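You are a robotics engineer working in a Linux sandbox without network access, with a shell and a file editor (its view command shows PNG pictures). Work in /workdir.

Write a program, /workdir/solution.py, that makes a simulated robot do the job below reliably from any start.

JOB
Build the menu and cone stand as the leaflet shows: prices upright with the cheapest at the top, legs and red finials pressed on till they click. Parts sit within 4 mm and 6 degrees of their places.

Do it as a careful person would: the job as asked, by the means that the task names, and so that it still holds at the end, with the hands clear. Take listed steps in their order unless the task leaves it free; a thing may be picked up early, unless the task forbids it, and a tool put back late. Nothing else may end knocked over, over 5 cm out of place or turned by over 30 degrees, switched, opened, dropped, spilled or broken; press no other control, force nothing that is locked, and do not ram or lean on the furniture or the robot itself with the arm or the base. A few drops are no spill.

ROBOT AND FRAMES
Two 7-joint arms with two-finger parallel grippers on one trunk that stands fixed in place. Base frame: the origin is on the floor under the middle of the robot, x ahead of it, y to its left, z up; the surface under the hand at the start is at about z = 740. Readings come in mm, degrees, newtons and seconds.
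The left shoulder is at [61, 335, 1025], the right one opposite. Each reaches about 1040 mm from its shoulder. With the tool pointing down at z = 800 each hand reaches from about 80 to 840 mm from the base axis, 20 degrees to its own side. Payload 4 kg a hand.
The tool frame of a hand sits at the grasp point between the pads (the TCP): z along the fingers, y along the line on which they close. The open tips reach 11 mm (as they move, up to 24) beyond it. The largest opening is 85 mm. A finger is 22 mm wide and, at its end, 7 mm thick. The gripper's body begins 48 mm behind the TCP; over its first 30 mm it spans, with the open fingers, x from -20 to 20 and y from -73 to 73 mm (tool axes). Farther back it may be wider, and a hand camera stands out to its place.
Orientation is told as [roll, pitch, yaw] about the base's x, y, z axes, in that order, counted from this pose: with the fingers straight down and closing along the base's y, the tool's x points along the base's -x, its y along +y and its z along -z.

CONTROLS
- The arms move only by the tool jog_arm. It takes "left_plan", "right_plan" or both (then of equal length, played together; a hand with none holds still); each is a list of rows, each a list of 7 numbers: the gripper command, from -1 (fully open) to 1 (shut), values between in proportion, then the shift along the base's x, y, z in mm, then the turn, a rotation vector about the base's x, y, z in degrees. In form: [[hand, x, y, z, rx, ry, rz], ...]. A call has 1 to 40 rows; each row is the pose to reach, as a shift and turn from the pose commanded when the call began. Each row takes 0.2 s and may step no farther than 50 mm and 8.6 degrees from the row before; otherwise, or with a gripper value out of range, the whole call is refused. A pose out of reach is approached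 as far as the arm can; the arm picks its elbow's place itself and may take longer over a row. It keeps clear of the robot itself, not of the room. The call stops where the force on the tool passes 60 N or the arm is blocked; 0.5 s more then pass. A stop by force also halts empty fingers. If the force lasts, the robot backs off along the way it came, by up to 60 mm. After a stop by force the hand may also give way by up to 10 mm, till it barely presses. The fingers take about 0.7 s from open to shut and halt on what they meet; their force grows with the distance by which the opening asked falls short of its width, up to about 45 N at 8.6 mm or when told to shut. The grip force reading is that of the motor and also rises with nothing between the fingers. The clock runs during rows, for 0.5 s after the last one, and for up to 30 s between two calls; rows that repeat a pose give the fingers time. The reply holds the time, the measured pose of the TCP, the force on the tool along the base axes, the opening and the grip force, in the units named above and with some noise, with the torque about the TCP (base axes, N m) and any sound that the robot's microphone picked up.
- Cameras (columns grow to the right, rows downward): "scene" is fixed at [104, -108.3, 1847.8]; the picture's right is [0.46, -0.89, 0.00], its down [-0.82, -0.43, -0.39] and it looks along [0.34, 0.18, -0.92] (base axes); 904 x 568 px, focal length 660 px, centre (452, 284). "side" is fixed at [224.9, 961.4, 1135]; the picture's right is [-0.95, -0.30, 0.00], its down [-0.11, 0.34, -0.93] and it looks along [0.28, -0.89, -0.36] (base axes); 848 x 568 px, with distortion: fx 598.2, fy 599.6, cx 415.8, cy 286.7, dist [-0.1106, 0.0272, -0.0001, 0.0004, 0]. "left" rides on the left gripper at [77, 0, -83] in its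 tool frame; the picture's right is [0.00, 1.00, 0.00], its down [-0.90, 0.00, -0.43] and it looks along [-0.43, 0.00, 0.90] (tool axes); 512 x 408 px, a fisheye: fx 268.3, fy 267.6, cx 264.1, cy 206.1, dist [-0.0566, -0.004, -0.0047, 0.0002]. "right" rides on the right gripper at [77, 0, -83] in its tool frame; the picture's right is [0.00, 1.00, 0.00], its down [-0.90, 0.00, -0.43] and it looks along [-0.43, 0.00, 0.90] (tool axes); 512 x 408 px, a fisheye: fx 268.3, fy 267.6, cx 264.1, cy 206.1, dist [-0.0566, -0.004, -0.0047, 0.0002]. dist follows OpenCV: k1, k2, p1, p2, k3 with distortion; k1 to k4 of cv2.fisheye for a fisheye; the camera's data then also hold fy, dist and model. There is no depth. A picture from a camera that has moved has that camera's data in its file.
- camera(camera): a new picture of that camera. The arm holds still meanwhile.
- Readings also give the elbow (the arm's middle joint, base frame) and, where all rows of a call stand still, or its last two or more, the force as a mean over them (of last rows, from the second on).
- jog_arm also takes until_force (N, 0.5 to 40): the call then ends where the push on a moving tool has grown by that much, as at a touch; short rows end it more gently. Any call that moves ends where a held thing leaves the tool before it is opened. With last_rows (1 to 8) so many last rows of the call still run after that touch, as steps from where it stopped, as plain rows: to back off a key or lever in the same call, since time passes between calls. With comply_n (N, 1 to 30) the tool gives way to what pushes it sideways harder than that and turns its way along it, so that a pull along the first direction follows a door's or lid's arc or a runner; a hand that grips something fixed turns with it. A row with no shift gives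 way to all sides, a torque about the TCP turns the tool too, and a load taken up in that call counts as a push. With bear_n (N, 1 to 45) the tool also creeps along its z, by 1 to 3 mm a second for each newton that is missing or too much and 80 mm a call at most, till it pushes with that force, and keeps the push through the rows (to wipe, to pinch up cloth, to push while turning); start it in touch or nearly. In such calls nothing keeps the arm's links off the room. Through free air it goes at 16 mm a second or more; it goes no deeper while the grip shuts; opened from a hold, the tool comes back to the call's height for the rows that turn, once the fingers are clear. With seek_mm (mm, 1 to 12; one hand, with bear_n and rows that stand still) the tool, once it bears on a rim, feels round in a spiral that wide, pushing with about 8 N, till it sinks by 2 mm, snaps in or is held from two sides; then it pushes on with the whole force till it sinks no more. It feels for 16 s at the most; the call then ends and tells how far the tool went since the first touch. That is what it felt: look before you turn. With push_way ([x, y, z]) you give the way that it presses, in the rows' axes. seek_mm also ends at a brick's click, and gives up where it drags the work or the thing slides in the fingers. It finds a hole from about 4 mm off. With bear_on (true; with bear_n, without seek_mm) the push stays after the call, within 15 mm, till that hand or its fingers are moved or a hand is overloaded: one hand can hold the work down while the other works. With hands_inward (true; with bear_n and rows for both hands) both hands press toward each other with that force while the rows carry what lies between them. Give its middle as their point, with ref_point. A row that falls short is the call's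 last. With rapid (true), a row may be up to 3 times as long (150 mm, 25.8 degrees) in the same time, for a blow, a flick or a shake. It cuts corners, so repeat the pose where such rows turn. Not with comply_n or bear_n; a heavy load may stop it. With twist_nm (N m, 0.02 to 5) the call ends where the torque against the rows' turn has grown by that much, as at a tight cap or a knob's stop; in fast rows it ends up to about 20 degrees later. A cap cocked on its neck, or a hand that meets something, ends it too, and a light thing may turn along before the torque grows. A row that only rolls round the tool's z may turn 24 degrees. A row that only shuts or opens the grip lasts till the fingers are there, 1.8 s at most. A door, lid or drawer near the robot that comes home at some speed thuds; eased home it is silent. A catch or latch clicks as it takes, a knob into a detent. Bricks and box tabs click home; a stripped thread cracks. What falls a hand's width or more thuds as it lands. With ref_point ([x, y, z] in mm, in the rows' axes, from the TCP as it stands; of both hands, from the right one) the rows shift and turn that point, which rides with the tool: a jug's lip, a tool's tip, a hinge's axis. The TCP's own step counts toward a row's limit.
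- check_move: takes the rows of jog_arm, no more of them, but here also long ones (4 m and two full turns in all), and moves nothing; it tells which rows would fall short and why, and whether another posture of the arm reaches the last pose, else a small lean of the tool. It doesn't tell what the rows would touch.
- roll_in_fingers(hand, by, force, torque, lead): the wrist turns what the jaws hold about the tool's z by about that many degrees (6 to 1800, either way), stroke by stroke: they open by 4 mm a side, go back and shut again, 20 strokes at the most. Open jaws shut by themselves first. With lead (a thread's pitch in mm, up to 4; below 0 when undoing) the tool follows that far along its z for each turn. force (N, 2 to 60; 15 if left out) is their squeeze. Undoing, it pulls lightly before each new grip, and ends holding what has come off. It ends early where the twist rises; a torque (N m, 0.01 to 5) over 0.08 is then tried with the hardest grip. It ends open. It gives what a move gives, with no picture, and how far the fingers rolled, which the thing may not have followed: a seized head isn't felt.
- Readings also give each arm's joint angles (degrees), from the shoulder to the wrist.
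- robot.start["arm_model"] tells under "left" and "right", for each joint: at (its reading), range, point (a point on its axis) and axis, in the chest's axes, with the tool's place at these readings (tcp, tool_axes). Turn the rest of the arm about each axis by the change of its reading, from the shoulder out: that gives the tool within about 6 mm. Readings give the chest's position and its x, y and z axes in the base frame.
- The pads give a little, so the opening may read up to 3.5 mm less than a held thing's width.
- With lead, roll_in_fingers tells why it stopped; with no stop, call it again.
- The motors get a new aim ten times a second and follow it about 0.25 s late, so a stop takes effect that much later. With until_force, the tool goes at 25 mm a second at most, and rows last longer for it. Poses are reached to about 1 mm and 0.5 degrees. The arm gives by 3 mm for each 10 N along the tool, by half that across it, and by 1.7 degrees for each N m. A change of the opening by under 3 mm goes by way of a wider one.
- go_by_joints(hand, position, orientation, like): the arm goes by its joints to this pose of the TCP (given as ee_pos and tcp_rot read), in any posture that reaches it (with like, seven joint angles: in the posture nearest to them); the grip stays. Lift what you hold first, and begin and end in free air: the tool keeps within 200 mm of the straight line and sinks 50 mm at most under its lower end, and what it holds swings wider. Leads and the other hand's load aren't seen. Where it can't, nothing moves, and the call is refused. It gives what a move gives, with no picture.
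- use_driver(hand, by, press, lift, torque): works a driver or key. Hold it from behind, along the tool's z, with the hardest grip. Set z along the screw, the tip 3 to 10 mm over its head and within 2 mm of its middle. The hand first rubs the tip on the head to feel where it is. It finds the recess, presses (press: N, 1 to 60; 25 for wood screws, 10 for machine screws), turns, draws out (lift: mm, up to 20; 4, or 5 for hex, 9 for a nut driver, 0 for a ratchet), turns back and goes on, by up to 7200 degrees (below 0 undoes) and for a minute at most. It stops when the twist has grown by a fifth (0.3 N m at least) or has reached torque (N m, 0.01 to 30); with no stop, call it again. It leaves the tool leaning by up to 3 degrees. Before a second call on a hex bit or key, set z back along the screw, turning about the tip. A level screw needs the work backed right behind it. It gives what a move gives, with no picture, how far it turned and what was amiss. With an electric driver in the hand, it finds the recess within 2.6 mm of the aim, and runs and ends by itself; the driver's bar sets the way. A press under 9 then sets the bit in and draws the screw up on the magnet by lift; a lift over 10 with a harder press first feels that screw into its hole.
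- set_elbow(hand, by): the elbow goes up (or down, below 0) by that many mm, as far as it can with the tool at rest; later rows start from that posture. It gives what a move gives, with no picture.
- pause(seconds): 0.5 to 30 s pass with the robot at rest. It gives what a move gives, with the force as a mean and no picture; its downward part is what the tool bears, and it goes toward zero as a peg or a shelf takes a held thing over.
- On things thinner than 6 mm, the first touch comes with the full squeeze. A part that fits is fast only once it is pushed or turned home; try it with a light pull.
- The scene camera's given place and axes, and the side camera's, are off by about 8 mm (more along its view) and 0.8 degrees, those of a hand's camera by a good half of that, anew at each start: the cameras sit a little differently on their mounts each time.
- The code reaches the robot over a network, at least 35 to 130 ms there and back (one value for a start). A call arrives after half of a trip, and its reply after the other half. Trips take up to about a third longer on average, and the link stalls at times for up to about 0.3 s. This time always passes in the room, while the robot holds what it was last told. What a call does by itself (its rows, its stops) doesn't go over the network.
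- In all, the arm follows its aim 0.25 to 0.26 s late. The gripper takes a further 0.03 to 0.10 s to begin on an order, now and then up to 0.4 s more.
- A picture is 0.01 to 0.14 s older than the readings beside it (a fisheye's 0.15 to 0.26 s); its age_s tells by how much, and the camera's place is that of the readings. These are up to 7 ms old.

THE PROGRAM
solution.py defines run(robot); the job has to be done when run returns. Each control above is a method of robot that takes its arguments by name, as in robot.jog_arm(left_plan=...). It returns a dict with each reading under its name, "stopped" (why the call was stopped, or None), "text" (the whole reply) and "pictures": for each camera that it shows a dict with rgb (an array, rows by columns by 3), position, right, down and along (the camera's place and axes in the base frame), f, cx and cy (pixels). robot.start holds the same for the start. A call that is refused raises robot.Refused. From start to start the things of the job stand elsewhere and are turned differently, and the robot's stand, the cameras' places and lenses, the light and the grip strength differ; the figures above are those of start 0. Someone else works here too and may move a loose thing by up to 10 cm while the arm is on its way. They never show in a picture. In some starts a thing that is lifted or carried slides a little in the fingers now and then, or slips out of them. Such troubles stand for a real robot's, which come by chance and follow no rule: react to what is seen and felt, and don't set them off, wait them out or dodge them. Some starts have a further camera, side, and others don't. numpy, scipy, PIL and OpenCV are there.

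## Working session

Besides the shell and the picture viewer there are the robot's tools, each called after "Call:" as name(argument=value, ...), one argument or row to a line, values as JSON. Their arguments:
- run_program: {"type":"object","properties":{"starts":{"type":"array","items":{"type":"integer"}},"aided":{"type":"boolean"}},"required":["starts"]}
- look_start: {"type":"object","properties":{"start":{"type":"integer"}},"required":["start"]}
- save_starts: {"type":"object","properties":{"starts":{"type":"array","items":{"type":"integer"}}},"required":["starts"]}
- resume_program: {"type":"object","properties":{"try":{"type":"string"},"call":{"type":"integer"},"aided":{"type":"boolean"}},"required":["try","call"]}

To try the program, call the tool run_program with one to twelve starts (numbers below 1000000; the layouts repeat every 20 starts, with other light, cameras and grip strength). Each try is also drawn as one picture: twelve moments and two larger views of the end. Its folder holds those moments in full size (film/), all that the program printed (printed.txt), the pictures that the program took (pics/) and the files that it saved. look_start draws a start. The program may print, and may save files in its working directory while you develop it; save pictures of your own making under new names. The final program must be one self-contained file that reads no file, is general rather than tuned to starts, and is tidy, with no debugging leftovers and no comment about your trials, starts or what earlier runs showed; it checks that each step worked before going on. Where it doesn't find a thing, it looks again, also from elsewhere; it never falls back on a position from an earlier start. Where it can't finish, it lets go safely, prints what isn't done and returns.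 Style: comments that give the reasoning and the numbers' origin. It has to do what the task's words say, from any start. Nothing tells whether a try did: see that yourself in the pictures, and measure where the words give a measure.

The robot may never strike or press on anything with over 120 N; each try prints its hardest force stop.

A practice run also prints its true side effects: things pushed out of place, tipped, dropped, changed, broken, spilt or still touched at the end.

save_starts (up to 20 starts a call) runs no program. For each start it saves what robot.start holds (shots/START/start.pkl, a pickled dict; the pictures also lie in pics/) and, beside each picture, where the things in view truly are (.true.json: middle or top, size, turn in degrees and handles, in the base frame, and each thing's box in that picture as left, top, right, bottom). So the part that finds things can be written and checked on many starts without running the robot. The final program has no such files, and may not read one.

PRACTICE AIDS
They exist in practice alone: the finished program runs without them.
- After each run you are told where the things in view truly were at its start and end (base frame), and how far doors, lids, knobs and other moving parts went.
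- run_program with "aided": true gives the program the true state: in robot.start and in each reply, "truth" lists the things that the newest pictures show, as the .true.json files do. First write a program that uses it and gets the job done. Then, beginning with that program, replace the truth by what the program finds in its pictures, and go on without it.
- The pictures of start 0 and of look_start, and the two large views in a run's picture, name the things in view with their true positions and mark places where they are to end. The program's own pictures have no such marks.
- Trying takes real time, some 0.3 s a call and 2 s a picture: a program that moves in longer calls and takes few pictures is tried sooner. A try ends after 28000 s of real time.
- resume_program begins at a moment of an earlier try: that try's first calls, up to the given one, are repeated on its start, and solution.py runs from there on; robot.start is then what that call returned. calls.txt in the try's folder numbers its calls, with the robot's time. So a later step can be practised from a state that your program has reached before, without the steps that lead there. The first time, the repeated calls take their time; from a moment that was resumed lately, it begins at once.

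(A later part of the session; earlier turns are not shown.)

```bash
cd /workdir; cat src/80_bench.py
```

```text
# ======================================================================
# Keeping track of what lies where
# ======================================================================

SLAT_SHADES = ("pink", "brown", "purple", "orange", "yellow", "white")     # dearest first

# Travelling hands stay above the tallest loose part (56 mm), wherever it may have been moved.
BLANKET = Boxes.spanning((150, 1500, -1500, 1500, 700, TABLE_Z + 56))


class Bench:
    def __init__(self, robot):
        self.robot = robot
        self.arms = [Arm(robot, side) for side in ("left", "right")]
        # Big and telling things come first, as what is found is ruled out for the rest.
        self.parts = [Part(kind) for kind in ("foot", "leaflet", "top rail", "cone rail", "post", "post", "trough",
                                              "cone", "cone", "cone")]
        self.parts += [Part("slat", shade) for shade in SLAT_SHADES]
        self.parts += [Part(kind) for kind in ("leg", "leg", "finial", "finial")]
        self.foot, self.leaflet = self.parts[:2]
        self.table = None       # the cloth's outline
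        self.dice = np.random.default_rng(0)

    def things(self, *without):
        return Boxes.union(part.boxes for part in self.parts if part not in without)

    @property
    def stand(self):
        return Boxes.union(part.boxes for part in self.parts if part.seat is not None)

    def room(self, arm):
        """All that the arm and its load have to keep clear of on their ways."""
        # While the leaflet or the stand has yet to be found, it could be anywhere, up to 270 mm tall.
        lost = self.leaflet.T is None or self.foot.T is None
        unknown = [Boxes.spanning((250, 1300, -900, 900, 700, 1010))] if lost else []
        return Boxes.union([FIXTURES, BLANKET, self.things(arm.load), *unknown]
                           + [other.boxes for other in self.arms if other is not arm])

    def park(self, arm):
        """High up and out to its own side, where the other arm never needs to go."""
        outward = 1 if arm.side == "left" else -1
        T = pose((330, 520 * outward, 1080), turn([0, 0, 180 + 35 * outward]) @ TOOL_DOWN)
        if gap(arm.T, T)[0] > 20:
            arm.mind_elbow()
            arm.travel(T, self.room(arm))

    def clear_for(self, arm):
        for other in self.arms:
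            if other is not arm:
                self.park(other)

    # -- looking over the table -------------------------------------------

    def survey(self):
        """Six pictures a hand from 440 mm, at wrist turns far enough apart to calibrate its camera."""
        views = []
        for arm, outward in zip(self.arms[::-1], (-1, 1)):
            self.clear_for(arm)
            arm.mind_elbow()
            arm.asked = 85
            for x, y, yaw, slant in ((500, 330, -70, -10), (380, 330, -110, 0), (660, 380, 180, 0),
                                     (680, 100, 180, 10), (380, 80, 120, 0), (560, 40, 80, -10)):
                tools, _ = arm.vantages(np.array([x, y * outward, TABLE_Z]), 440, self.room(arm),
                                        [yaw * outward], [slant])
                try:
                    arm.travel(tools[0], self.room(arm))
                except Setback:
                    continue
                views.append(arm.picture())
        return views

    def take_stock(self, views):
        top = TopView(views)
        mounts = [arm.mount for arm in self.arms]
        for part in self.parts:
            T, mark = search(part, top, self.things(part), RESTS[part.kind][:1])
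            part.T = T if mark > 0.1 else None
            if part is self.foot and part.T is not None:    # a first calibration helps with the rest
                self.refit([part], views, 5, mounts)
        self.refit([part for part in self.parts if part.T is not None and part is not self.leaflet], views, 2.5, mounts)
        cloth = cv2.morphologyEx(np.uint8(top.plane(0)[0][..., 0] > 128), cv2.MORPH_OPEN, np.ones((5, 5), np.uint8))
        self.table = cv2.convexHull(np.float32(top.grid[cloth > 0]))[:, 0]

    def refit(self, parts, views, blur, mounts=()):
        guesses = [on_table(part, part.T, self.things(part)) for part in parts]
        fit(guesses, views, blur, mounts)
        for part, guess in zip(parts, guesses):
            part.T = guess.T

    def look_around(self, place, distance, radius, slants):
        """Four pictures by the nearer hand that show, from several sides, what lies within that radius of a place."""
        arm = self.arms[int(place[1] < 0)]
        self.clear_for(arm)
        arm.asked = 85
        tools, cost = arm.vantages(place, distance, self.room(arm), range(0, 360, 30), slants, 14)
        cost += self.dice.random(len(cost))
        eyes = (tools @ CAMERA)[:, :3, 3]
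        around = place + np.array([share * radius * level(yaw) + height * UP for share in (0.3, 0.65, 1)
                                   for yaw in range(0, 360, 30) for height in (8, 45)])
        things = self.things()
        seen = np.array([~Boxes.union([things, finger_boxes(85).at(tool)]).hide(around, eye)
                         for tool, eye in zip(tools, eyes)])
        wanted, views = np.ones(len(around)), []
        for _ in range(8):
            i = (cost - 12 * (seen @ wanted) / wanted.sum()).argmin()
            if len(views) == 4 or np.isinf(cost[i]):
                break
            cost += 3 * np.exp(-(np.linalg.norm(eyes - eyes[i], axis=1) / (0.45 * distance)) ** 2)
            cost[i] = np.inf
            try:
                arm.travel(tools[i], self.room(arm))
            except Setback:
                continue
            views.append(arm.picture())
            wanted[seen[i]] *= 0.6
        return views

    def traces(self, part, views):
        return Traces(part, views, [other for other in self.parts if other is not part and other.T is not None], self.table)

    def review(self, place, views):
        """Find anew the loose parts around a place, as a falling one may have knocked them aside."""
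        disturbed = {}
        for part in self.parts[2:]:
            if part.T is not None and part.seat is None and part.boxes.clearance(np.r_[place, 0][None], 200)[0] < 150:
                near = nearest_views(views, part.middle, 2)
                guess = on_table(part, part.T, self.things(part))
                fit([guess], near, 3)
                if is_shown(part, guess, near):
                    part.T = guess.T
                elif guess.count > 30:
                    disturbed[part] = part.T
                    part.lose()
        for part, before in disturbed.items():
            traces = self.traces(part, views)
            rough = traces.best(part.missed, 110, self.dice)
            part.T = None if rough is None else settle(part, rough, traces, self.things(part), ())
            note("disturbed", part.name, middle_of(part.shape, before), None if part.T is None else part.middle)  # dev
            # It keeps its mark for a closer look when its turn comes; till then it has to be kept clear of.
            part.T = before if part.T is None else part.T

    def look_for(self, part, seats=()):
        """Around where the part went missing, else over the whole table; then from close by, for how it lies."""
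        missed = part.missed if part.T is None else part.middle
        part.T = part.missed = None
        views, visited = [], []
        searches = [] if missed is None else [(missed, 260)]
        for centre, radius in searches + [(np.r_[self.table.mean(0), TABLE_Z], 750)]:
            views += self.look_around(centre, 370, 180, (-30, -15, 0, 15, 30)) if centre is missed else self.survey()
            for _ in range(2):
                rough = self.traces(part, views).best(centre, radius, self.dice)
                if rough is None or any(math.dist(middle_of(part.shape, rough), place) < 40 for place in visited):
                    break
                place = middle_of(part.shape, rough)
                visited.append(place)
                views += self.look_around(place, 240, np.ptp(part.shape.skin, axis=0).max() / 2, (-42, -28, 0, 28, 42))
                self.review(place, views)
                traces = self.traces(part, views)
                rough = traces.best(place, 120, self.dice)
                part.T = None if rough is None else settle(part, rough, traces, self.things(part), seats)
                note("look for", part.name, radius, place, None if part.T is None else (part.middle, part.T[2, :3]))  # dev
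                if part.T is not None:
                    return self.find_top(part, nearest_views(views, part.middle, 6))
        part.missed = visited[0] if visited else missed
        raise Missing(f"the {part.name} is nowhere to be seen")

    def find_top(self, part, views):
        """Edges don't tell which way up a slat or a finial is; the lettering and the hole do."""
        middle = part.middle
        if part.kind == "slat":
            match = uprightness(part, views, self.things(part))
            note("text", round(match, 2))  # dev
            # A standing slat is most likely still upright, so it takes a clear reading to say otherwise.
            if match * np.sign(part.T[2, 2] + 0.5) < -0.1 * abs(part.T[2, 2]):
                part.T = turned(part.T, 180 * part.T[:3, 1], middle)
        if part.kind == "finial":
            hole = hole_direction(middle, views, self.things(part))
            tilt = angle_between(hole, -UP)
            note("hole", round(tilt), round(heading(hole)))  # dev
            # Tilted by less than 30 degrees it would have dropped back onto its ring.
            T = pose(axes=turn(heading(-hole) * UP) @ turn(tilt * (tilt > 30) * Y))
            part.T = shifted(T, middle - middle_of(part.shape, T))

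    def look_for_foot(self):
        """It has been moved with all that stands on it, though hardly turned right round."""
        before = self.foot.T
        self.foot.lose()
        self.place_stand()
        try:
            self.look_for(self.foot)
        finally:
            if self.foot.T is None:
                self.foot.T = before
            elif before is not None and self.foot.T[:3, 0] @ before[:3, 0] < 0:
                self.foot.T = self.foot.T @ yawed((0, 0, 0), 180)
            self.place_stand()

    def place_stand(self):
        for part in self.parts:
            if part.seat is not None:
                part.T = None if self.foot.T is None else self.foot.T @ part.seat

    def confirm(self, part, view):
        """Fit a loose part to a close picture; if that doesn't show it there, it has been moved."""
        for blur in (3, 8):
            guess = on_table(part, part.T, self.things(part))
            fit([guess], [view], blur)
            if is_shown(part, guess, [view]):
                part.T = guess.T
                return
        note("unsure", guess.change, guess.firmness, guess.support)  # dev
        part.lose()
        raise Setback(f"the {part.name} is not where it was")

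    # -- close measuring --------------------------------------------------

    def measure_hold(self, arm, view, pushed=False):
        """Flat pads centre and square a part; along them it can slide, and it can swing about them.

        One picture tells a part's distance only to about 10 mm. So the part is taken to be
        where it was grasped unless the picture rules that out and shows it well elsewhere:
        lower down, or after a push also higher up.
        """
        part = arm.load
        pads = arm.T @ pose((0, 0, tip_reach(arm.opening) - 8))
        before = arm.T @ arm.taken
        guess = Guess(part.shape, before, pads, [0.7, 0.6, 0.4, 0.3, 0.5, 0.4])
        fit([guess], [view], 3)
        if guess.firmness < 0.36:
            note("hold unsure", round(guess.firmness, 2), round(guess.support, 2))  # dev
            bar = max(0.38, 2.2 * guess.firmness * guess.support)
            down = -arm.T[2, :3] * [1, 0, 1]
            for drop, swing in itertools.product((3, 8, 13, -4, -10) if pushed else (3, 8, 13), (-8, 0, 8)):
                other = Guess(part.shape, pads @ pose(drop * down, turn(swing * Y)) @ inverse(pads) @ before,
                              pads, [2.5, 0.6, 2.5, 0.3, 3, 0.4])
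                fit([other], [view], 5)
                sunk = (middle_of(part.shape, other.T) - middle_of(part.shape, before)) @ arm.T[:3, 2]
                if other.firmness * other.support > bar and (pushed or sunk > 2):
                    guess, bar = other, other.firmness * other.support
                    arm.taken, arm.slid = inverse(arm.T) @ guess.T, True
            note("slid", inverse(pads) @ guess.T @ inverse(before) @ pads[:, 3], round(gap(guess.T, before)[1]), round(guess.firmness, 2), round(guess.support, 2))  # dev
        arm.hold = inverse(arm.T) @ guess.T
        part.T = guess.T
        view.hand = Boxes.union([view.hand, part.boxes.grown(0.5)])

    def measure_stand(self, arm, views, parts):
        """Find the foot anew, and on it these parts, which have a little play in their seats."""
        foot = on_table(self.foot, self.foot.T, self.things(self.foot, arm.load), 1.5, 0.5)
        fit([foot], views, 3)
        if foot.count > 40 and foot.firmness < 0.2 and foot.support < 0.33:
            self.foot.missed = self.foot.T[:3, 3]
            raise Setback("the foot is not where it was")
        self.foot.T = foot.T
        self.place_stand()
        guesses = [Guess(part.shape, part.T, part.T, [0.7, 0.7, 0.4, 0.4, 0.4, 1.5], self.things(part, arm.load))
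                   for part in parts]
        if guesses:
            fit(guesses, views, 3)
        for part, guess in zip(parts, guesses):
            part.T = guess.T
        return [foot] + guesses  # dev

    def check_seated(self, part, view):
        """Seen from above in its seat, a part may show its edges well or its shades, but seldom both."""
        guess = Guess(part.shape, part.T, part.T, [1.5, 1.5, 1.5, 1, 1, 1], self.things(part))
        fit([guess], [view], 4)
        alike = likeness(part, guess.T, [view], guess.others)
        note("check", guess.change, round(guess.firmness, 2), round(guess.support, 2), round(alike, 2))  # dev
        if not (guess.sure and alike > 0.12 or guess.support > 0.28 and alike > 0.5):
            part.lose()
            raise Setback(f"the {part.name} is not seen in its seat")
```

```bash
cd /workdir; cat src/90_job.py
```

```text
# ======================================================================
# The job
# ======================================================================

# seat: the part's pose in the foot's frame. entry: how far above it the part first meets a rim.
Step = collections.namedtuple("Step", "name seat entry")

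CONE_TIP = 33.5         # a cone stands on the trough's floor


def leaflet_steps():
    """The leaflet's panels 2 to 10, each as the steps that it leaves in free order."""
    shoulder = FOOT_TOP + POST_TOP
    rail = FOOT_TOP + LEG_TOP + 1
    panels = [[Step("post", yawed((s * SOCKET_X, SOCKET_Y, FOOT_TOP), 90 + 90 * s), TENON) for s in (-1, 1)]]
    for i, shade in enumerate(SLAT_SHADES):
        height = FOOT_TOP + GROOVE_END + i * SLAT_HEIGHT
        panels.append([Step(f"{shade} slat", pose((0, SOCKET_Y, height)), shoulder - height)])
    return panels + [
        [Step("top rail", pose((0, SOCKET_Y, shoulder)), PIN)],
        [Step("finial", pose((s * SOCKET_X, SOCKET_Y, shoulder + RAIL_HEIGHT + 1)), PIN - RAIL_HEIGHT - 1) for s in (-1, 1)],
        [Step("leg", pose((s * PEG_X, PEG_Y, FOOT_TOP + 0.5)), PEG) for s in (-1, 1)],
        [Step("trough", pose((0, PEG_Y, FOOT_TOP - RECESS_DEPTH)), RECESS_DEPTH)],
        [Step("cone rail", pose((0, PEG_Y, rail)), LEG_PIN)],
        # The middle cone goes first, as the fingers would not fit between the outer two.
        [Step("cone", pose((0, PEG_Y, CONE_TIP)), rail + 15 - CONE_TIP)],
        [Step("cone", pose((s * CONE_HOLE_X, PEG_Y, CONE_TIP)), rail + 15 - CONE_TIP) for s in (-1, 1)]]


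# The parts that a kind is put onto, where that is not the foot.
SUPPORTS = {"slat": "post", "top rail": "post", "finial": "post", "cone rail": "leg", "cone": "cone rail"}

# The points of a part that have to find their way in.
TIPS = {"post": [(0, 0, -TENON)], "slat": [(-96, 0, 0), (96, 0, 0)], "top rail": [(-105, 0, 0), (105, 0, 0)],
        "cone rail": [(-116, 0, 0), (116, 0, 0)], "trough": [(-90, 0, 0), (90, 0, 0)]}

Errand = collections.namedtuple("Errand", "cost action arguments")


class Builder(Bench):
    # -- planning ---------------------------------------------------------

    def spots_for(self, part, rests, count):
        """Poses at which the part could lie on the cloth, 35 mm clear of its edge and of all else."""
        others = Boxes.union([TRUNK, self.things(part)])
        rests = itertools.cycle(shifted(rest, -middle_of(part.shape, rest) * [1, 1, 0]) for rest in rests)
        spots = []
        for (x, y, yaw), rest in zip(self.dice.uniform((280, -480, 0), (720, 480, 360), (30 * count, 3)), rests):
            T = yawed((x, y, TABLE_Z), yaw) @ rest
            skin = carry(T, part.shape.skin)
            if (len(spots) < count and others.clearance(np.c_[skin, np.zeros(len(skin))], 36).min() > 35
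                    and on_cloth(self.table, skin, 35).all()):
                spots.append(T)
        return spots

    def relays(self, part, step, room, rests, dead_end=np.inf):
        """First moves of the easiest pairs of moves, with a new grasp between them.

        `dead_end` is the cost put on a spot from which no second move leads home.
        """
        end = self.foot.T @ step.seat
        spots = self.spots_for(part, rests, 150)
        if part.kind == "post":     # stood in its socket back to front, a post can be taken from above
            spots.append(end @ yawed((0, 0, 0), 180))
        if not spots:
            return []
        starts = stances(part.kind, part.T, taking=True)
        second = link_costs(self.arms, part.kind, stances(part.kind, end, setting=True), step.entry + 10, spots, room)
        second = np.minimum(second, dead_end)
        i = (second + link_costs(self.arms, part.kind, starts, CLOSE, spots, room)).argmin()
        # Each further grasp is a chance for a mishap, so it has to be well worth it.
        return [Errand(move.cost + second[i] + 2 + 3 * part.relays, self.relay, (part, move))
                for move in moves_between(self.arms, part.kind, starts, stances(part.kind, spots[i]), CLOSE, room)
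                if np.isfinite(second[i])]

    def rescues(self, part, step, room):
        """For a part that has fallen awkwardly: a change of hands, a relay in another rest, or else a drag."""
        if part.kind in ("slat", "top rail") and part.T[2, 2] < 0.7:
            starts = stances(part.kind, part.T, taking=True)
            errands = [Errand(meeting.cost, self.hand_over, (part, meeting)) for pair in (self.arms, self.arms[::-1])
                       for meeting in meetings(*pair, part.kind, starts, room, self.dice)]
        else:
            errands = self.relays(part, step, room, RESTS[part.kind], 30)
        return errands or [Errand(move.cost + 50, self.drag, (part, move))
                           for move in drags(self.arms, part, self.things(part), self.table)]

    def choose(self, steps, whim):
        """The easiest errand toward one of these steps; with some whim, now and then another one."""
        pairs = [(part, step, Boxes.union([FIXTURES, self.things(part)])) for step in steps for part in self.parts
                 if part.name == step.name and part.step is None]
        errands = [Errand(move.cost, self.install, (part, move, step))
                   for part, step, room in pairs for move in moves_between(
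            self.arms, part.kind, stances(part.kind, part.T, taking=True),
            stances(part.kind, self.foot.T @ step.seat, setting=True), step.entry + 10, room)]
        if all(errand.cost > 2.5 for errand in errands):
            errands += [errand for part, step, room in pairs
                        for errand in self.relays(part, step, room, RESTS[part.kind][:1])]
        errands = errands or [errand for pair in pairs for errand in self.rescues(*pair)]
        if not errands:
            raise Setback(f"no hand can bring the {steps[0].name} to its place")
        return min(errands, key=lambda errand: errand.cost + whim * self.dice.random())

    # -- taking and putting down --------------------------------------------

    def grip(self, arm, part, grasp):
        # Card is held with about 20 N, all else with the whole force.
        arm.set_fingers(grasp.width - 8 if part.kind == "cone" else 0)
        if abs(arm.opening - grasp.width) > 5:
            return False
        # The pads have centred and squared the part; along them it lies where it was seen.
        seen, meant = inverse(arm.T) @ part.T, inverse(grasp.tool)
        swing = turn_of(seen[:3, :3] @ meant[:3, :3].T)[1]
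        contact = carry(grasp.tool, (0, 0, 14))
        hold = turned(meant, swing * Y, 14 * Z)
        arm.hold = arm.taken = shifted(hold, (carry(seen, contact) - carry(hold, contact)) * [1, 0, 1])
        arm.load, arm.heard, arm.slid, arm.gripped, part.seat = part, "", False, arm.opening, None
        return True

    def take(self, part, move):
        arm, grasp = move.arm, move.grasp
        self.clear_for(arm)
        part.T = move.start.T

        def tool_at(height):
            return shifted(part.T @ move.start.tilt @ grasp.tool, height * UP)

        arm.asked = opening = opening_for(tool_at(0), grasp.width, self.things(part))
        arm.travel(arm.hover(tool_at(CLOSE), HOVER, self.room(arm)), self.room(arm), [tool_at(CLOSE), tool_at(0)])
        self.confirm(part, arm.picture())
        arm.glide(tool_at(CLOSE))
        self.confirm(part, arm.picture())
        arm.align(tool_at(CLOSE - 5), [(0, 0, 20)], 1.2)
        if arm.lower(arm.T[2, 3] - tool_at(0)[2, 3], 6) or not self.grip(arm, part, grasp):
            part.lose()
            self.let_go(arm, CLOSE, opening)
            raise Setback(f"the fingers missed the {part.name}")
        arm.withdraw(CLOSE, HOVER, self.room(arm))
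        self.measure_hold(arm, arm.picture())

    def let_go(self, arm, rise, opening=None):
        opening = opening or opening_for(arm.T, arm.gripped, self.things(arm.load))
        arm.load = None
        arm.set_fingers(opening)
        arm.withdraw(rise, HOVER, self.room(arm))

    def put_down(self, arm, end):
        """On the table, to be grasped anew."""
        part = arm.load
        T = end @ inverse(arm.hold)
        arm.travel(arm.hover(shifted(T, CLOSE * UP), HOVER, self.room(arm)), self.room(arm), [shifted(T, CLOSE * UP), T])
        self.measure_hold(arm, arm.picture())
        arm.glide(shifted(end, 25 * UP) @ inverse(arm.hold))
        arm.lower(25 if part.kind == "cone" else 36, 3)
        self.let_go(arm, CLOSE)
        part.T = end
        self.confirm(part, arm.picture())

    def relay(self, part, move):
        self.take(part, move)
        part.relays += 1
        if move.end.T[2, 3] > TABLE_Z + FOOT_TOP - 1 and part.kind == "post":
            self.fit_in(move.arm, move.end, TENON)
        else:
            self.put_down(move.arm, move.end.T)

    def drag(self, part, move):
        """The shut fingertips press on the part with 6 N; their rubber holds better than what it lies on."""
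        arm, tool = move.arm, move.grasp.tool
        self.clear_for(arm)
        arm.asked = 0
        arm.travel(arm.hover(shifted(tool, CLOSE * UP), HOVER, self.room(arm)), self.room(arm), [tool, move.end.T @ tool])
        arm.glide(shifted(tool, 10 * UP))
        part.lose()
        if arm.lower(25, 3):
            arm.jog(paced([arm.T, move.end.T @ arm.T], 4, 4), bear_n=6, push_way=[0, 0, -1])
        arm.withdraw(CLOSE, HOVER, self.room(arm))

    def hand_over(self, part, meeting):
        giver, taker, grasp = meeting.move.arm, meeting.taker, meeting.grasp
        self.take(part, meeting.move)
        giver.travel(meeting.T @ inverse(giver.hold), self.room(giver))
        self.measure_hold(giver, giver.picture())
        taker.asked = spread_for(grasp.width)
        T = part.T
        taker.travel(backed(T @ grasp.tool, CLOSE + HOVER), self.room(taker), [backed(T @ grasp.tool, CLOSE)])
        for distance in (CLOSE, CLOSE - 5):
            # The two arms disagree by a millimetre or two, and the part may have slid in the giver's fingers.
            view = taker.picture()
            guess = Guess(part.shape, T, T @ grasp.tool, [3, 3, 1, 1, 1, 2], giver.boxes)
            fit([guess], [view], 8)
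            note("meet", guess.change, round(guess.firmness, 2), round(guess.support, 2))  # dev
            T = guess.T if is_shown(part, guess, [view]) else T
            taker.glide(backed(T @ grasp.tool, distance), 15)
        met = taker.feel((T @ grasp.tool)[:3, 3] - taker.T[:3, 3], 4)
        part.T = T
        got = not met and self.grip(taker, part, grasp)
        leaving = giver if got else taker
        leaving.load = None
        leaving.set_fingers(spread_for(giver.gripped if got else grasp.width))
        leaving.glide(backed(leaving.T, CLOSE + HOVER), 20)
        self.park(leaving)
        if not got:
            raise Setback(f"the {taker.side} hand did not get the {part.name}")

    def free_hands(self):
        """Put down what a hand still holds, in its usual rest if the grasp allows that."""
        for arm in self.arms:
            if arm.load is None and arm.opening < 5:        # shut on nothing after a slip
                arm.set_fingers(20)
            arm.get_clear(self.room(arm))
            part = arm.load
            for rests in (RESTS[part.kind][:1], RESTS[part.kind]) if part else ():
                # Lifted by 8 mm for the test, as the part may sit deeper in the fingers than was planned.
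                spots = [Stance(shifted(like, 8 * UP), np.eye(4), gap(like, part.T)[0] / 200)
                         for spot in self.spots_for(part, rests, 100) for like in likenesses(part.kind, spot)]
                cost = efforts(arm, spots, [Grasp(inverse(arm.hold), arm.gripped, 0)], CLOSE,
                               Boxes.union([FIXTURES, self.things(part)]))[:, 0]
                if np.isfinite(cost).any():
                    self.clear_for(arm)
                    self.put_down(arm, shifted(spots[cost.argmin()].T, -8 * UP))
                    break
            if arm.load:
                raise Setback(f"there is no room to put the {part.name} down")

    # -- fitting parts in -----------------------------------------------------

    def supports(self, part, seat):
        found = [other for other in self.parts if other.kind == SUPPORTS.get(part.kind) and other.seat is not None]
        if part.kind == "finial":
            return sorted(found, key=lambda post: abs(post.seat[0, 3] - seat[0, 3]))[:1]
        return found

    def goal(self, seat, entry, supports):
        """The seat, moved as far as the supports stand off their own at the height of the entry."""
        T = self.foot.T @ seat
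        if supports:
            tops = [(0, 0, seat[2, 3] + entry - part.seat[2, 3]) for part in supports]
            meant = np.array([carry(self.foot.T @ part.seat, top) for part, top in zip(supports, tops)])
            found = np.array([carry(part.T, top) for part, top in zip(supports, tops)])
            if len(supports) == 2:
                T = turned(T, (heading(found[1] - found[0]) - heading(meant[1] - meant[0])) * UP, T[:3, 3])
            T = shifted(T, (found - meant).mean(0) * [1, 1, 0])
        return T

    def fit_in(self, arm, end, entry):
        part = arm.load
        seat = inverse(self.foot.T) @ end.T
        supports = self.supports(part, seat)
        tips = TIPS.get(part.kind, [(0, 0, 0)])
        clicks = part.kind in ("leg", "finial")

        def tool_at(height):
            return shifted(self.goal(seat, entry, supports), height * UP) @ end.tilt @ inverse(arm.hold)

        def height():
            return (carry(part.T, tips) - carry(self.foot.T @ seat, tips))[:, 2].mean()

        def home():
            # The trough creeps up in the fingers, which then meet the foot first; it drops the last few mm.
            return "snap" in arm.heard if clicks else height() < (9 if part.kind == "trough" else min(0.55 * entry, 10))

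        arm.travel(arm.hover(tool_at(entry + 10), HOVER - 10, self.room(arm)), self.room(arm),
                   [tool_at(entry + 10), tool_at(0)])
        for attempt in range(3):
            views = []
            for over in (12, None):
                views.append(arm.picture())
                self.measure_hold(arm, views[-1], pushed=attempt > 0)
                guesses = self.measure_stand(arm, views, supports)
                if over:
                    arm.glide(tool_at(entry + over + 6 * arm.slid), 15)
            error = arm.align(tool_at(entry + 5 + 6 * arm.slid), carry(arm.hold, tips), 0.4)
            if part.kind == "cone":     # pushed from below, a cone would jump out of the fingers
                arm.lower(height() - 1.5, 3)
            else:
                arm.lower(height() + 8 + 6 * arm.slid, 5)
            first = height()  # dev
            if not home() and part.kind not in ("cone", "trough"):
                arm.jog([arm.T] * 3, bear_n=20 if clicks else 10, seek_mm=3, push_way=[0, 0, -1])
                arm.lower(max(height(), 0) + 8, 6)
            if clicks and height() < entry / 2:
                arm.lower(30, 15)
            note("in", home(), f"al {error:.1f} h {first:.1f} {height():.1f}", arm.heard, "stand", [f"{g.firmness:.2f}" for g in guesses], guesses[0].change[[0, 1, 5]])  # dev
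            if home():
                break
            arm.withdraw(entry + 12 - height(), HOVER - 10, self.room(arm))
        else:
            part.missed = part.middle
            raise Setback(f"the {part.name} does not go in")
        self.let_go(arm, min(entry + 10, 120))
        part.seat, part.T = seat, self.foot.T @ seat
        if not clicks:
            self.check_seated(part, arm.picture())

    def install(self, part, move, step):
        self.take(part, move)
        self.fit_in(move.arm, move.end, step.entry)
        part.step = step

    # -- the whole job --------------------------------------------------------

    def recover(self, part, steps):
        """Find a missing part. If it has dropped into an open seat that needs no press, its step is done."""
        self.look_for(part, [self.foot.T @ step.seat for step in steps])
        for step in steps if part.kind not in ("leg", "finial") else ():
            for like in likenesses(part.kind, self.foot.T @ step.seat):
                distance, angle = gap(part.T, like)
                if distance < 5 and angle < 9:
                    part.seat, part.step = inverse(self.foot.T) @ like, step

    def advance(self, steps, whim):
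        if self.table is None:
            return self.take_stock(self.survey())
        if self.leaflet.T is None:
            self.look_for(self.leaflet)
        if self.foot.T is None or self.foot.missed is not None:
            self.look_for_foot()
        for part in self.parts:
            if part.name == steps[0].name and part.step is None and (part.T is None or part.missed is not None):
                return self.recover(part, steps)
        errand = self.choose(steps, whim)
        note("==", errand.arguments[0].name, errand.action.__name__, round(errand.cost, 1))  # dev
        errand.action(*errand.arguments)

    def complete(self, panel):
        """Work on a panel till it is done; give up after many setbacks with nothing gained."""
        setbacks = collections.Counter()
        while True:
            steps = [step for step in panel if all(part.step is not step for part in self.parts)]
            if not steps:
                return True
            if setbacks[len(steps)] > 7:
                return False
            try:
                self.free_hands()
                self.advance(steps, 0.7 * int(setbacks[len(steps)]))
                setbacks[len(steps)] += 0.25
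            except Setback as trouble:
                setbacks[len(steps)] += trouble.weight
                note("SETBACK", trouble)  # dev

    def retire(self):
        """Hands empty and away from the stand; returns whether that worked."""
        for _ in range(3):
            try:
                self.free_hands()
                for arm in self.arms:
                    self.park(arm)
                return True
            except Setback:
                continue
        return False

    def build(self):
        panels = leaflet_steps()
        while panels and self.complete(panels[0]):
            panels.pop(0)
        undone = [step.name for panel in panels for step in panel if all(part.step is not step for part in self.parts)]
        if not self.retire():
            undone.append("parking the hands")
        print("Not done: " + ", ".join(undone) if undone else "The stand is built.")


def run(robot):
    Builder(robot).build()
```

```bash
cd /workdir; cat dev/rec.py dev/x_job.py dev/x_drop.py dev/n.sh dev/t_loc2.py dev/t_fall.py dev/ed.py; cat dev/common.py
```

```text
class Rec:
    """dev only: logs every call, and the program's state at every picture"""
    def __init__(s,robot):
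        s._r=robot;s.log=[('start',{},robot.start)];s.start=robot.start;s.Refused=robot.Refused;s.n=0;s.snaps=[];s.bench=None
    def __getattr__(s,n):
        f=getattr(s._r,n)
        def g(**kw):
            try: r=f(**kw)
            except s.Refused as e:
                s.n+=1;s.log.append((n,kw,{'refused':str(e),'text':str(e),'pictures':{}}));raise
            s.n+=1
            c=dict(r);c['pictures']={k:{**{a:b for a,b in p.items() if a!='rgb'},'jpg':cv2.imencode('.png',np.ascontiguousarray(p['rgb']))[1]} for k,p in r['pictures'].items()}
            s.log.append((n,kw,c))
            if n=='camera' and s.bench:
                b=s.bench
                s.snaps.append(dict(n=s.n,tag='pic',side=kw['camera'],table=b.table,parts=[(p.name,p.T,p.seat,None) for p in b.parts],
                    arms=[(a.T,a.q,a.opening,a.asked,b.parts.index(a.load) if a.load else None,a.hold,a.mount.change.copy()) for a in b.arms],
                    taken=[a.taken for a in b.arms],gripped=[a.gripped for a in b.arms],cloth=[a.mount.cloth for a in b.arms]))
            return r
        return g
    def save(s):
        import pickle
        pickle.dump(s.log,open('log.pkl','wb'));pickle.dump(s.snaps,open('snaps.pkl','wb'))


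_REC = None
_NOTES = []


def note(*a):
    np.set_printoptions(precision=1, suppress=True, linewidth=170)
    _NOTES.append(f"[{_REC.n}] " + " ".join(map(str, a)))
    if a[0] == "SETBACK" and "slipped" not in str(a[1]):
        print(_NOTES[-1])


def run(robot):
    global _REC
    _REC = robot = Rec(robot)
    try:
        robot.bench = Builder(robot)
        robot.bench.build()
    finally:
        robot.save()
        open("notes.txt", "w").write("\n".join(_NOTES) + "\n")


_LAY = [(524,24),(641,-187),(645,-74),(513,-9),(544,-66),(562,-102),(481,-37),(544,-154),(717,-23),(542,-74),(511,-15),(520,-75),(477,-83),(634,-170),(538,0),(503,-190),(672,-118),(512,-23),(575,-118),(685,-174)]
_PLAN = {2: "post pink top leg cone", 4: "brown white finial trough", 5: "post purple leg cone_rail", 6: "orange top trough cone",
         7: "post yellow leg cone", 10: "pink top cone_rail finial", 11: "post brown trough leg", 15: "purple top leg cone_rail"}
_PENDING = []
_ARMED = {}
_DICE = None
_follow = Arm.follow
_grip = Builder.grip


def _match(part):
    for w in _PENDING:
        if w.replace("_", " ") == part.name or w in ("top",) + SLAT_SHADES and part.name.startswith(w):
            return w


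def grip(self, arm, part, grasp):
    ok = _grip(self, arm, part, grasp)
    w = _match(part)
    if ok and w:
        _PENDING.remove(w)
        _ARMED[arm.side] = int(_DICE.random() < 0.6)
    return ok


def drop(self, rows):
    plan = self.plan(rows)
    for r in plan[f"{self.side}_plan"][-3:]:
        r[0] = -1.0
    note("DROP", self.load.name, rows[-3][:3, 3] if len(rows) > 2 else rows[0][:3, 3])
    self.robot.jog_arm(**plan)
    self.read(self.robot.jog_arm(**{f"{self.side}_plan": [[1, 0, 0, 0, 0, 0, 0]] * 4}))


def follow(self, rows):
    if self.load and self.side in _ARMED:
        if _ARMED[self.side] == 0:
            del _ARMED[self.side]
            drop(self, rows[:min(40, int(_DICE.integers(2, len(rows) + 1)) + 2)])
        else:
            _ARMED[self.side] -= 1
    return _follow(self, rows)


Builder.grip, Arm.follow = grip, follow


def finial_study(b, rounds):
    for k in range(rounds):
        part = b.parts[-1 - k % 2]
        try:
            b.free_hands()
            if part.T is not None:
                part.T = pose(middle_of(part.shape, part.T) * [1, 1, 0] + TABLE_Z * UP)
                room = Boxes.union([FIXTURES, b.things(part)])
                spots = b.spots_for(part, RESTS["finial"][:1], 30)
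                spot = min(spots, key=lambda T: np.linalg.norm(T[:2, 3] - [480, 0]))
                st = stances("finial", part.T)
                move = min(moves_between(b.arms, "finial", st, stances("finial", spot), CLOSE, room), key=lambda m: m.cost)
                b.take(part, move)
                arm = move.arm
                T = shifted(move.end.T @ move.grasp.tool, (100 + 50 * _DICE.integers(0, 4)) * UP)
                arm.travel(T, b.room(arm))
                drop(arm, paced([arm.T, shifted(arm.T, 90 * level(_DICE.random() * 360))], 30, 6))
        except Setback as e:
            note("SETBACK", e)
        try:
            b.free_hands()
            b.look_for(part)
            for slants, d in (((-50, -35, 0, 35, 50), 150),):
                note("STUDY", middle_of(part.shape, part.T))
                b.look_around(middle_of(part.shape, part.T), d, 6, slants)
                note("STUDIED")
        except Setback as e:
            note("SETBACK", e)


def run(robot):
    global _REC, _DICE
    _REC = robot = Rec(robot)
    p = np.array(next((t["centre"][:2] for t in robot.start["truth"] if "foot" in t["name"]), (524, 24)))
    lay = int(np.linalg.norm(np.array(_LAY) - p, axis=1).argmin())
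    _DICE = np.random.default_rng(lay + 100)
    print("layout", lay)
    try:
        b = robot.bench = Builder(robot)
        if lay in _PLAN:
            _PENDING.extend(_PLAN[lay].split())
            failed = [panel[0].name for panel in leaflet_steps() if not b.complete(panel)]
            print(b.retire(), failed)
        else:
            b.free_hands()
            b.take_stock(b.survey())
            finial_study(b, 7)
    finally:
        robot.save()
        open("notes.txt", "w").write("\n".join(_NOTES) + "\n")
#!/bin/bash
# n.sh run from to
awk -v a=$2 -v b=$3 '{n=substr($1,2)+0} n>=a&&n<=b' runs/$1/notes.txt | grep -v "$4 in True\| check \|  try\| disturbed\|hold unsure\|^\[[0-9]*\] == .* [0-9.]*  [0-9]*$\| slid \[[-0-9. ]*\] [01] " | uniq -f1 | cut -c1-140 | sed 's/array//g; s/  */ /g'
# all drops of a run: the pictures up to the first "look for" note
LIB=True
exec(open('/workdir/dev/t_loc.py').read())
import re
for run in sys.argv[1:]:
    run,_,only=run.partition(':');run='010_start'+run;L=open(f'/workdir/runs/{run}/notes.txt').read().split('\n');last=0
    for i,l in enumerate(L):
        m=re.match(r'\[(\d+)\] SETBACK the (.*) (has slipped|is not where)',l)
        if not m or only and m[1] not in only.split(',') or (run[-2:] in('47','51') and int(m[1])>200): continue
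        name=m[2];e=next((re.match(r'\[(\d+)\]',x)[1] for x in L[i:] if 'look for '+name in x),None)
        if not e: continue
        b,views,tr=case(run,int(m[1])+1,int(e))
        ps=[p for p in b.parts if p.name==name and p.T is None]
        if not ps: continue
        p=ps[0];t0=time.time();place=views[0].T[:3,3]+330*views[0].T[:3,2]
        known=[o for o in b.parts if o.T is not None];place=next((np.array(re.search(r"\[([-0-9. ]*)\]$",x)[1].split(),float) for x in L[i-1:i] if "DROP" in x),place)
        T_=Traces(p,views,known,b.table);T=T_.best(place,260,b.dice);t1=time.time()
        tt=[(t['centre'],t['tilt']) for t in tr if name.replace(' slat',' price') in t['name']]
        if T is None: print(run[-2:],m[1],name,len(views),None,tt);continue
        mid=middle_of(p.shape,T);S=settle(p,T,T_,b.things(p),[]);tt.sort(key=lambda t:np.linalg.norm(t[0]-mid))
        print(run[-2:],m[1],name,len(views),f'v{T_.score(T):.1f}',mid.round(),'->',None if S is None else (middle_of(p.shape,S).round(),S[2,:3].round(1)),tt[:1],f'{t1-t0:.0f}+{time.time()-t1:.0f}s',flush=True)
# dry run of single steps from fallen poses
LIB=True
exec(open('/workdir/dev/t_dry.py').read())
LOG=[]
def note(*a):
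    if a[0] in('SETBACK','=='): LOG.append(' '.join(map(str,a[1:])))
def seat_until(b,name):
    for panel in leaflet_steps():
        if panel[0].name==name: return panel
        for st in panel:
            p=next(p for p in b.parts if p.name==st.name and p.step is None);p.step=st;p.seat=st.seat;p.T=b.foot.T@st.seat
cases=[('purple slat',resting(6,(90,0,0))),('purple slat',resting(22,(180,0,0))),('top rail',resting(15,(90,0,0))),('leg',resting(12,(0,90,0))),
 ('finial',resting(10.5,(0,81,0))),('finial',shifted(resting(0,(0,150,0)),[0,0,12.8+10.8])),('post',RESTS['post'][1]),('post',RESTS['post'][2]),('cone',RESTS['cone'][0])]
sel=os.environ.get('K')
for run in sys.argv[1:]:
  for name,rest in cases:
    if sel and not name.endswith(tuple(sel.split(','))):continue
    for rep in range(2):
        b=dry(run);b.dice=np.random.default_rng(rep+5);panel=seat_until(b,name)[:1];LOG.clear();t0=time.time()
        ps=[p for p in b.parts if p.name==name]
        for p in ps[1:]: p.step=1
        p=ps[0];p.T=b.spots_for(p,[rest],5)[0];m=middle_of(p.shape,p.T)
        for a in b.arms:a.rise(max(0,1075-a.T[2,3]))
        ok=b.complete(panel);print(run[4:],name,rest[2,:3],m[:2].round(),ok,round(time.time()-t0),'|'.join(LOG).replace(name,'')[:200],flush=True)
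import re
def sub(f,a,b):
    f='/workdir/src/'+f;s=open(f).read();assert s.count(a)==1,(f,a[:60],s.count(a));open(f,'w').write(s.replace(a,b))
def cut(f,a,z,b):
    """replace from the start of a up to (not including) z"""
    f='/workdir/src/'+f;s=open(f).read();assert s.count(a)==1,(f,a,s.count(a));i=s.index(a);j=s.index(z,i+1) if z else len(s);open(f,'w').write(s[:i]+b+s[j:])
import glob,pickle,sys,os,json,time
for f in sorted(glob.glob('/workdir/src/[0-9]*.py')):
    exec(compile(open(f).read(),f,'exec'))
np.set_printoptions(precision=2,suppress=True,linewidth=170)
def tool_of(r,side): return pose(r[side+'_ee_pos'],Rotation.from_euler('xyz',r[side+'_tcp_rot'],degrees=True).as_matrix()@TOOL_DOWN)
def load_views(run,mounts=None):
    log=pickle.load(open(f'/workdir/runs/{run}/log.pkl','rb'))
    mounts=mounts or {k:Mount(5,.6) if k in('left','right') else Mount(10,1) for k in('left','right','scene','side')}
    out=[];last=None
    for i,(n,k,r) in enumerate(log):
        if 'left_ee_pos' in r:last=r
        for cam,p in r['pictures'].items():
            if 'rgb' not in p and 'jpg' in p: p['rgb']=cv2.imdecode(p['jpg'],1)
            if cam in('left','right'):
                p={**p,'position':(tool_of(last,cam)@CAMERA)[:3,3]};v=View(p,mounts[cam],finger_boxes(last[cam+'_opening']).grown(1).at(tool_of(last,cam)));v.tool=tool_of(last,cam);v.opening=last[cam+'_opening']
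            else: v=View(p,mounts[cam])
            v.cam=cam;v.call=i;out.append(v)
    return out,mounts
def draw(v,items,s=2,boxes=None):
    im=cv2.resize(v.rgb,None,fx=s,fy=s,interpolation=cv2.INTER_CUBIC)
    for it in items:
        sh,T,o=(it.shape,it.T,it.others) if isinstance(it,Guess) else it
        P,px,n,_,_=v.edge_samples(sh,T,o or Boxes())
        if not len(P):continue
        off,st=v.edges_across(px,n,2);good=(st*(abs(off)<.9)).max(1)>.4
        for p,g in zip(px,good): cv2.circle(im,tuple(np.rint((p+.5)*s-.5).astype(int).tolist()),1 if s>2 else 0,(0,255,0) if g else (255,0,255),-1)
    if boxes is not None:
        for p in v.project(boxes.skin(3)): cv2.circle(im,tuple(np.rint((p+.5)*s-.5).astype(int).tolist()),0,(255,255,0),-1)
    return im[::-1,::-1].copy() if v.fisheye else im
def sheet(ims,c,out='/workdir/dev/t.png'):
    h=max(i.shape[0] for i in ims);w=max(i.shape[1] for i in ims)
    W=np.zeros((h*((len(ims)+c-1)//c),w*c,3),'u1')
    for k,i in enumerate(ims): W[k//c*h:k//c*h+i.shape[0],k%c*w:k%c*w+i.shape[1]]=i
    cv2.imwrite(out,W[...,::-1])
def truth(s):
    seen={}
    for f in sorted(glob.glob(f'/workdir/shots/{s}/pics/*.true.json')):
        for t in json.load(open(f))['things']: seen[(t['name'],tuple(t['centre']))]=t
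    return list(seen.values())
def start_views(s):
    d=pickle.load(open(f'/workdir/shots/{s}/start.pkl','rb'));out={}
    for cam,p in d['pictures'].items():
        out[cam]=View(p,Mount(5,.6),finger_boxes(85).grown(2).at(tool_of(d,cam)) if cam in('left','right') else None)
    return out,d
COLS=np.array([(0,60,0),(255,255,255),(255,255,0),(255,128,0),(128,0,255),(110,60,20),(255,150,200),(0,0,255),(220,180,120),(255,0,0)])
def shade_im(S): return (S@COLS/255).clip(0,255).astype('u1')

class Fake:
    def __init__(s,st): s.start=st
def stock(run,cache=True):
    f=f'/workdir/dev/cache_{run}.pkl'
    log=pickle.load(open(f'/workdir/runs/{run}/log.pkl','rb'))
    b=Bench(Fake(log[0][2]))
    if cache and os.path.exists(f):
        Ts,ms,b.table=pickle.load(open(f,'rb'));b.table=b.table.reshape(-1,2)
        for p,T in zip(b.parts,Ts):p.T=T
        for a,m in zip(b.arms,ms):a.mount.move(m)
        return b
    views,_=load_views(run,{**{a.side:a.mount for a in b.arms},'scene':Mount(10,1),'side':Mount(10,1)})
    b.take_stock([v for v in views if v.fisheye and v.call>0][:12])
    pickle.dump(([p.T for p in b.parts],[a.mount.change for a in b.arms],b.table),open(f,'wb'))
    return b

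class Replay:
    """feeds a log back to the program"""
    class Refused(Exception): pass
    class Diverged(BaseException): pass
    def __init__(s,run):
        s.log=pickle.load(open(f'/workdir/runs/{run}/log.pkl','rb'));s.start=s.log[0][2];s.n=0
    def __getattr__(s,name):
        def g(**kw):
            s.n+=1
            if s.n>=len(s.log): raise s.Diverged('end')
            n,k,r=s.log[s.n]
            if n!=name or set(k)!=set(kw): raise s.Diverged((s.n,n,name))
            if 'refused' in r: raise s.Refused(r['refused'])
            r=dict(r);r['pictures']={c:{**p,'rgb':cv2.imdecode(p['jpg'],1)} for c,p in r['pictures'].items()}
            return r
        return g

def restore(R,s,cls=None):
    b=(cls or Bench)(R)
    for p,(n,T,seat,g) in zip(b.parts,s['parts']): p.T,p.seat=T,seat
    for a,(T,q,o,ask,l,h,m) in zip(b.arms,s['arms']):
        a.T,a.q,a.opening,a.asked,a.hold=T,q,o,ask,h;a.load=None if l is None else b.parts[l];a.mount.move(m)
    for a,t,c in zip(b.arms,s.get('taken',()),s.get('cloth',())): a.taken,a.mount.cloth=t,c
    b.table=None if s.get('table') is None else s['table'].reshape(-1,2)
    for a,g in zip(b.arms,s.get('gripped',())): a.gripped=g
    return b,b.arms[s['side']=='right']
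def view_at(R,n,arm):
    p=R.log[n][2]['pictures'][arm.side];p={**p,'rgb':cv2.imdecode(p['jpg'],1),'position':(arm.T@CAMERA)[:3,3]}
    return View(p,arm.mount,finger_boxes(arm.opening).grown(1).at(arm.T))
def note(*a):
    if os.environ.get('V'): print(*a)
```

```bash
cd /workdir; export OMP_NUM_THREADS=1 OPENBLAS_NUM_THREADS=1; cat dev/t_dry.py; cat dev/t_loc.py | head -30; V=1 timeout 500 python3 dev/t_loc2.py 45:290
```

```text
# dry run of the executor against a perfect kinematic robot: finds crashes and planning failures
exec(open('/workdir/dev/common.py').read())
def note(*a):
    if a[0]=='SETBACK' or '-v' in sys.argv: print(*a,flush=True)
class Dry:
    class Refused(Exception): pass
    def __init__(s,b): s.b=b;s.rows=0
    def rep(s,**k):
        r={'stopped':None,**k}
        for a in s.b.arms:
            T=getattr(a,'_T',a.T);r.update({a.side+'_ee_pos':T[:3,3],a.side+'_tcp_rot':Rotation.from_matrix(T[:3,:3]@TOOL_DOWN).as_euler('xyz',degrees=True),a.side+'_joint angles':getattr(a,'_q',a.q),a.side+'_opening':getattr(a,'_o',85),a.side+'_contact_force':[0,0,0],a.side+'_torque':[0,0,0]})
        return r
    def jog_arm(s,**k):
        a=s.b.arms['right_plan' in k];rows=np.array(k[a.side+'_plan']);assert len(rows)<=40;s.rows+=len(rows)+2.5
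        prev=a.T;q=a.q
        for r in rows:
            T=pose(a.T[:3,3]+r[1:4],turn(r[4:])@a.T[:3,:3]);d,g=gap(T,prev);assert d<50 and g<8.6,(d,g);prev=T
            q=a.chain.polish(q[None],T[None])[0][0]
        if 'until_force' in k and a.load and a.load.kind!='cone' and len(rows)>1: T=shifted(T,5*UP)
        a._T=T;e=a.chain.easiest(T[None])[0][0];a._q=q if not np.isfinite(a.chain.strain(e)) or abs(e-q).max()>100 else a.chain.polish(e[None],T[None])[0][0]
        a._o=max(a.asked,getattr(a,'_w',0))
        return s.rep(heard='snap')
    def check_move(s,**k): return {}
    def set_elbow(s,**k): return s.rep()
    def pause(s,**k): return s.rep()
    width=0
class G: firmness=support=1;change=np.zeros(6);sure=True
Arm.picture=lambda s:None
Bench.confirm=lambda *a:None;Bench.measure_hold=lambda *a,**k:G;Bench.measure_stand=lambda *a:[G];Bench.take_stock=lambda s,v:setattr(s,'table',s._table)
fit=lambda *a,**k:None
_grip=Builder.grip
def grip(s,arm,part,grasp): arm._w=grasp.width;return _grip(s,arm,part,grasp)
Builder.grip=grip
Bench.check_seated=lambda *a:None;is_shown=lambda *a:True
def dry(run):
    b=stock(run);b.__class__=Builder;b.robot=Dry(b)
    for a in b.arms:a.robot=b.robot
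    return b
for run in sys.argv[1:] if not globals().get('LIB') else ():
    if run[0]=='-':continue
    b=dry(run);t0=time.time();b._table,b.table=b.table,None
    b.build();print(run,[p.name for p in b.parts[2:] if p.step is None],'rows s',b.robot.rows*.2,round(time.time()-t0),flush=True)
# t_loc.py run:from-to:name ...   locate offline
exec(open('/workdir/dev/common.py').read())
_R={}
def case(run,lo,hi):
    if run not in _R: _R.clear();_R[run]=Replay(run),pickle.load(open(f'/workdir/runs/{run}/snaps.pkl','rb'))
    R,snaps=_R[run];ss=[s for s in snaps if lo<=s['n']<=hi];b,_=restore(R,ss[0],Builder);views=[];tr={}
    for s in ss:
        _,arm=restore(R,s);arm.mount=b.arms[arm.side=='right'].mount;views.append(view_at(R,s['n'],arm))
        for t in R.log[s['n']][2].get('truth',[]): tr[t['name'],tuple(t['centre'])]=t
    return b,views,list(tr.values())
if not globals().get('LIB'):
  for a in sys.argv[1:]:
    run,r,name=a.split(':');b,views,tr=case('010_start'+run,*map(int,r.split('-')))
    p=next(p for p in b.parts if p.name==name and p.T is None);t0=time.time()
    b.review(p,views,[]);print(a,None if p.T is None else (middle_of(p.shape,p.T),p.T[2,:3]),round(time.time()-t0),[(t['centre'],t['tilt']) for t in tr if name.split()[0] in t['name']])
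  try 0.8 [581.53 -63.54 781.41] [-0.01  0.69 -0.72] f0.25 s0.47 n732 v2.9 m200
  try 0.8 [583.21 -63.17 778.37] [-0.04  0.12  0.99] f0.19 s0.37 n549 v1.4 m13
  try 0.8 [583.21 -63.17 778.37] [ 0.04 -0.12  0.99] f0.19 s0.37 n549 v1.5 m13
  try 0.8 [580.14 -62.97 783.71] [-0.02  1.   -0.01] f0.26 s0.50 n783 v3.1 m293
  try 0.8 [579.55 -60.17 784.41] [0.   1.   0.02] f0.18 s0.51 n814 v3.1 m326
45 290 purple slat 7 v3.7 [580. -61. 785.] -> None [([582.0, -64.0, 780.0], 90)] 4+1s
```

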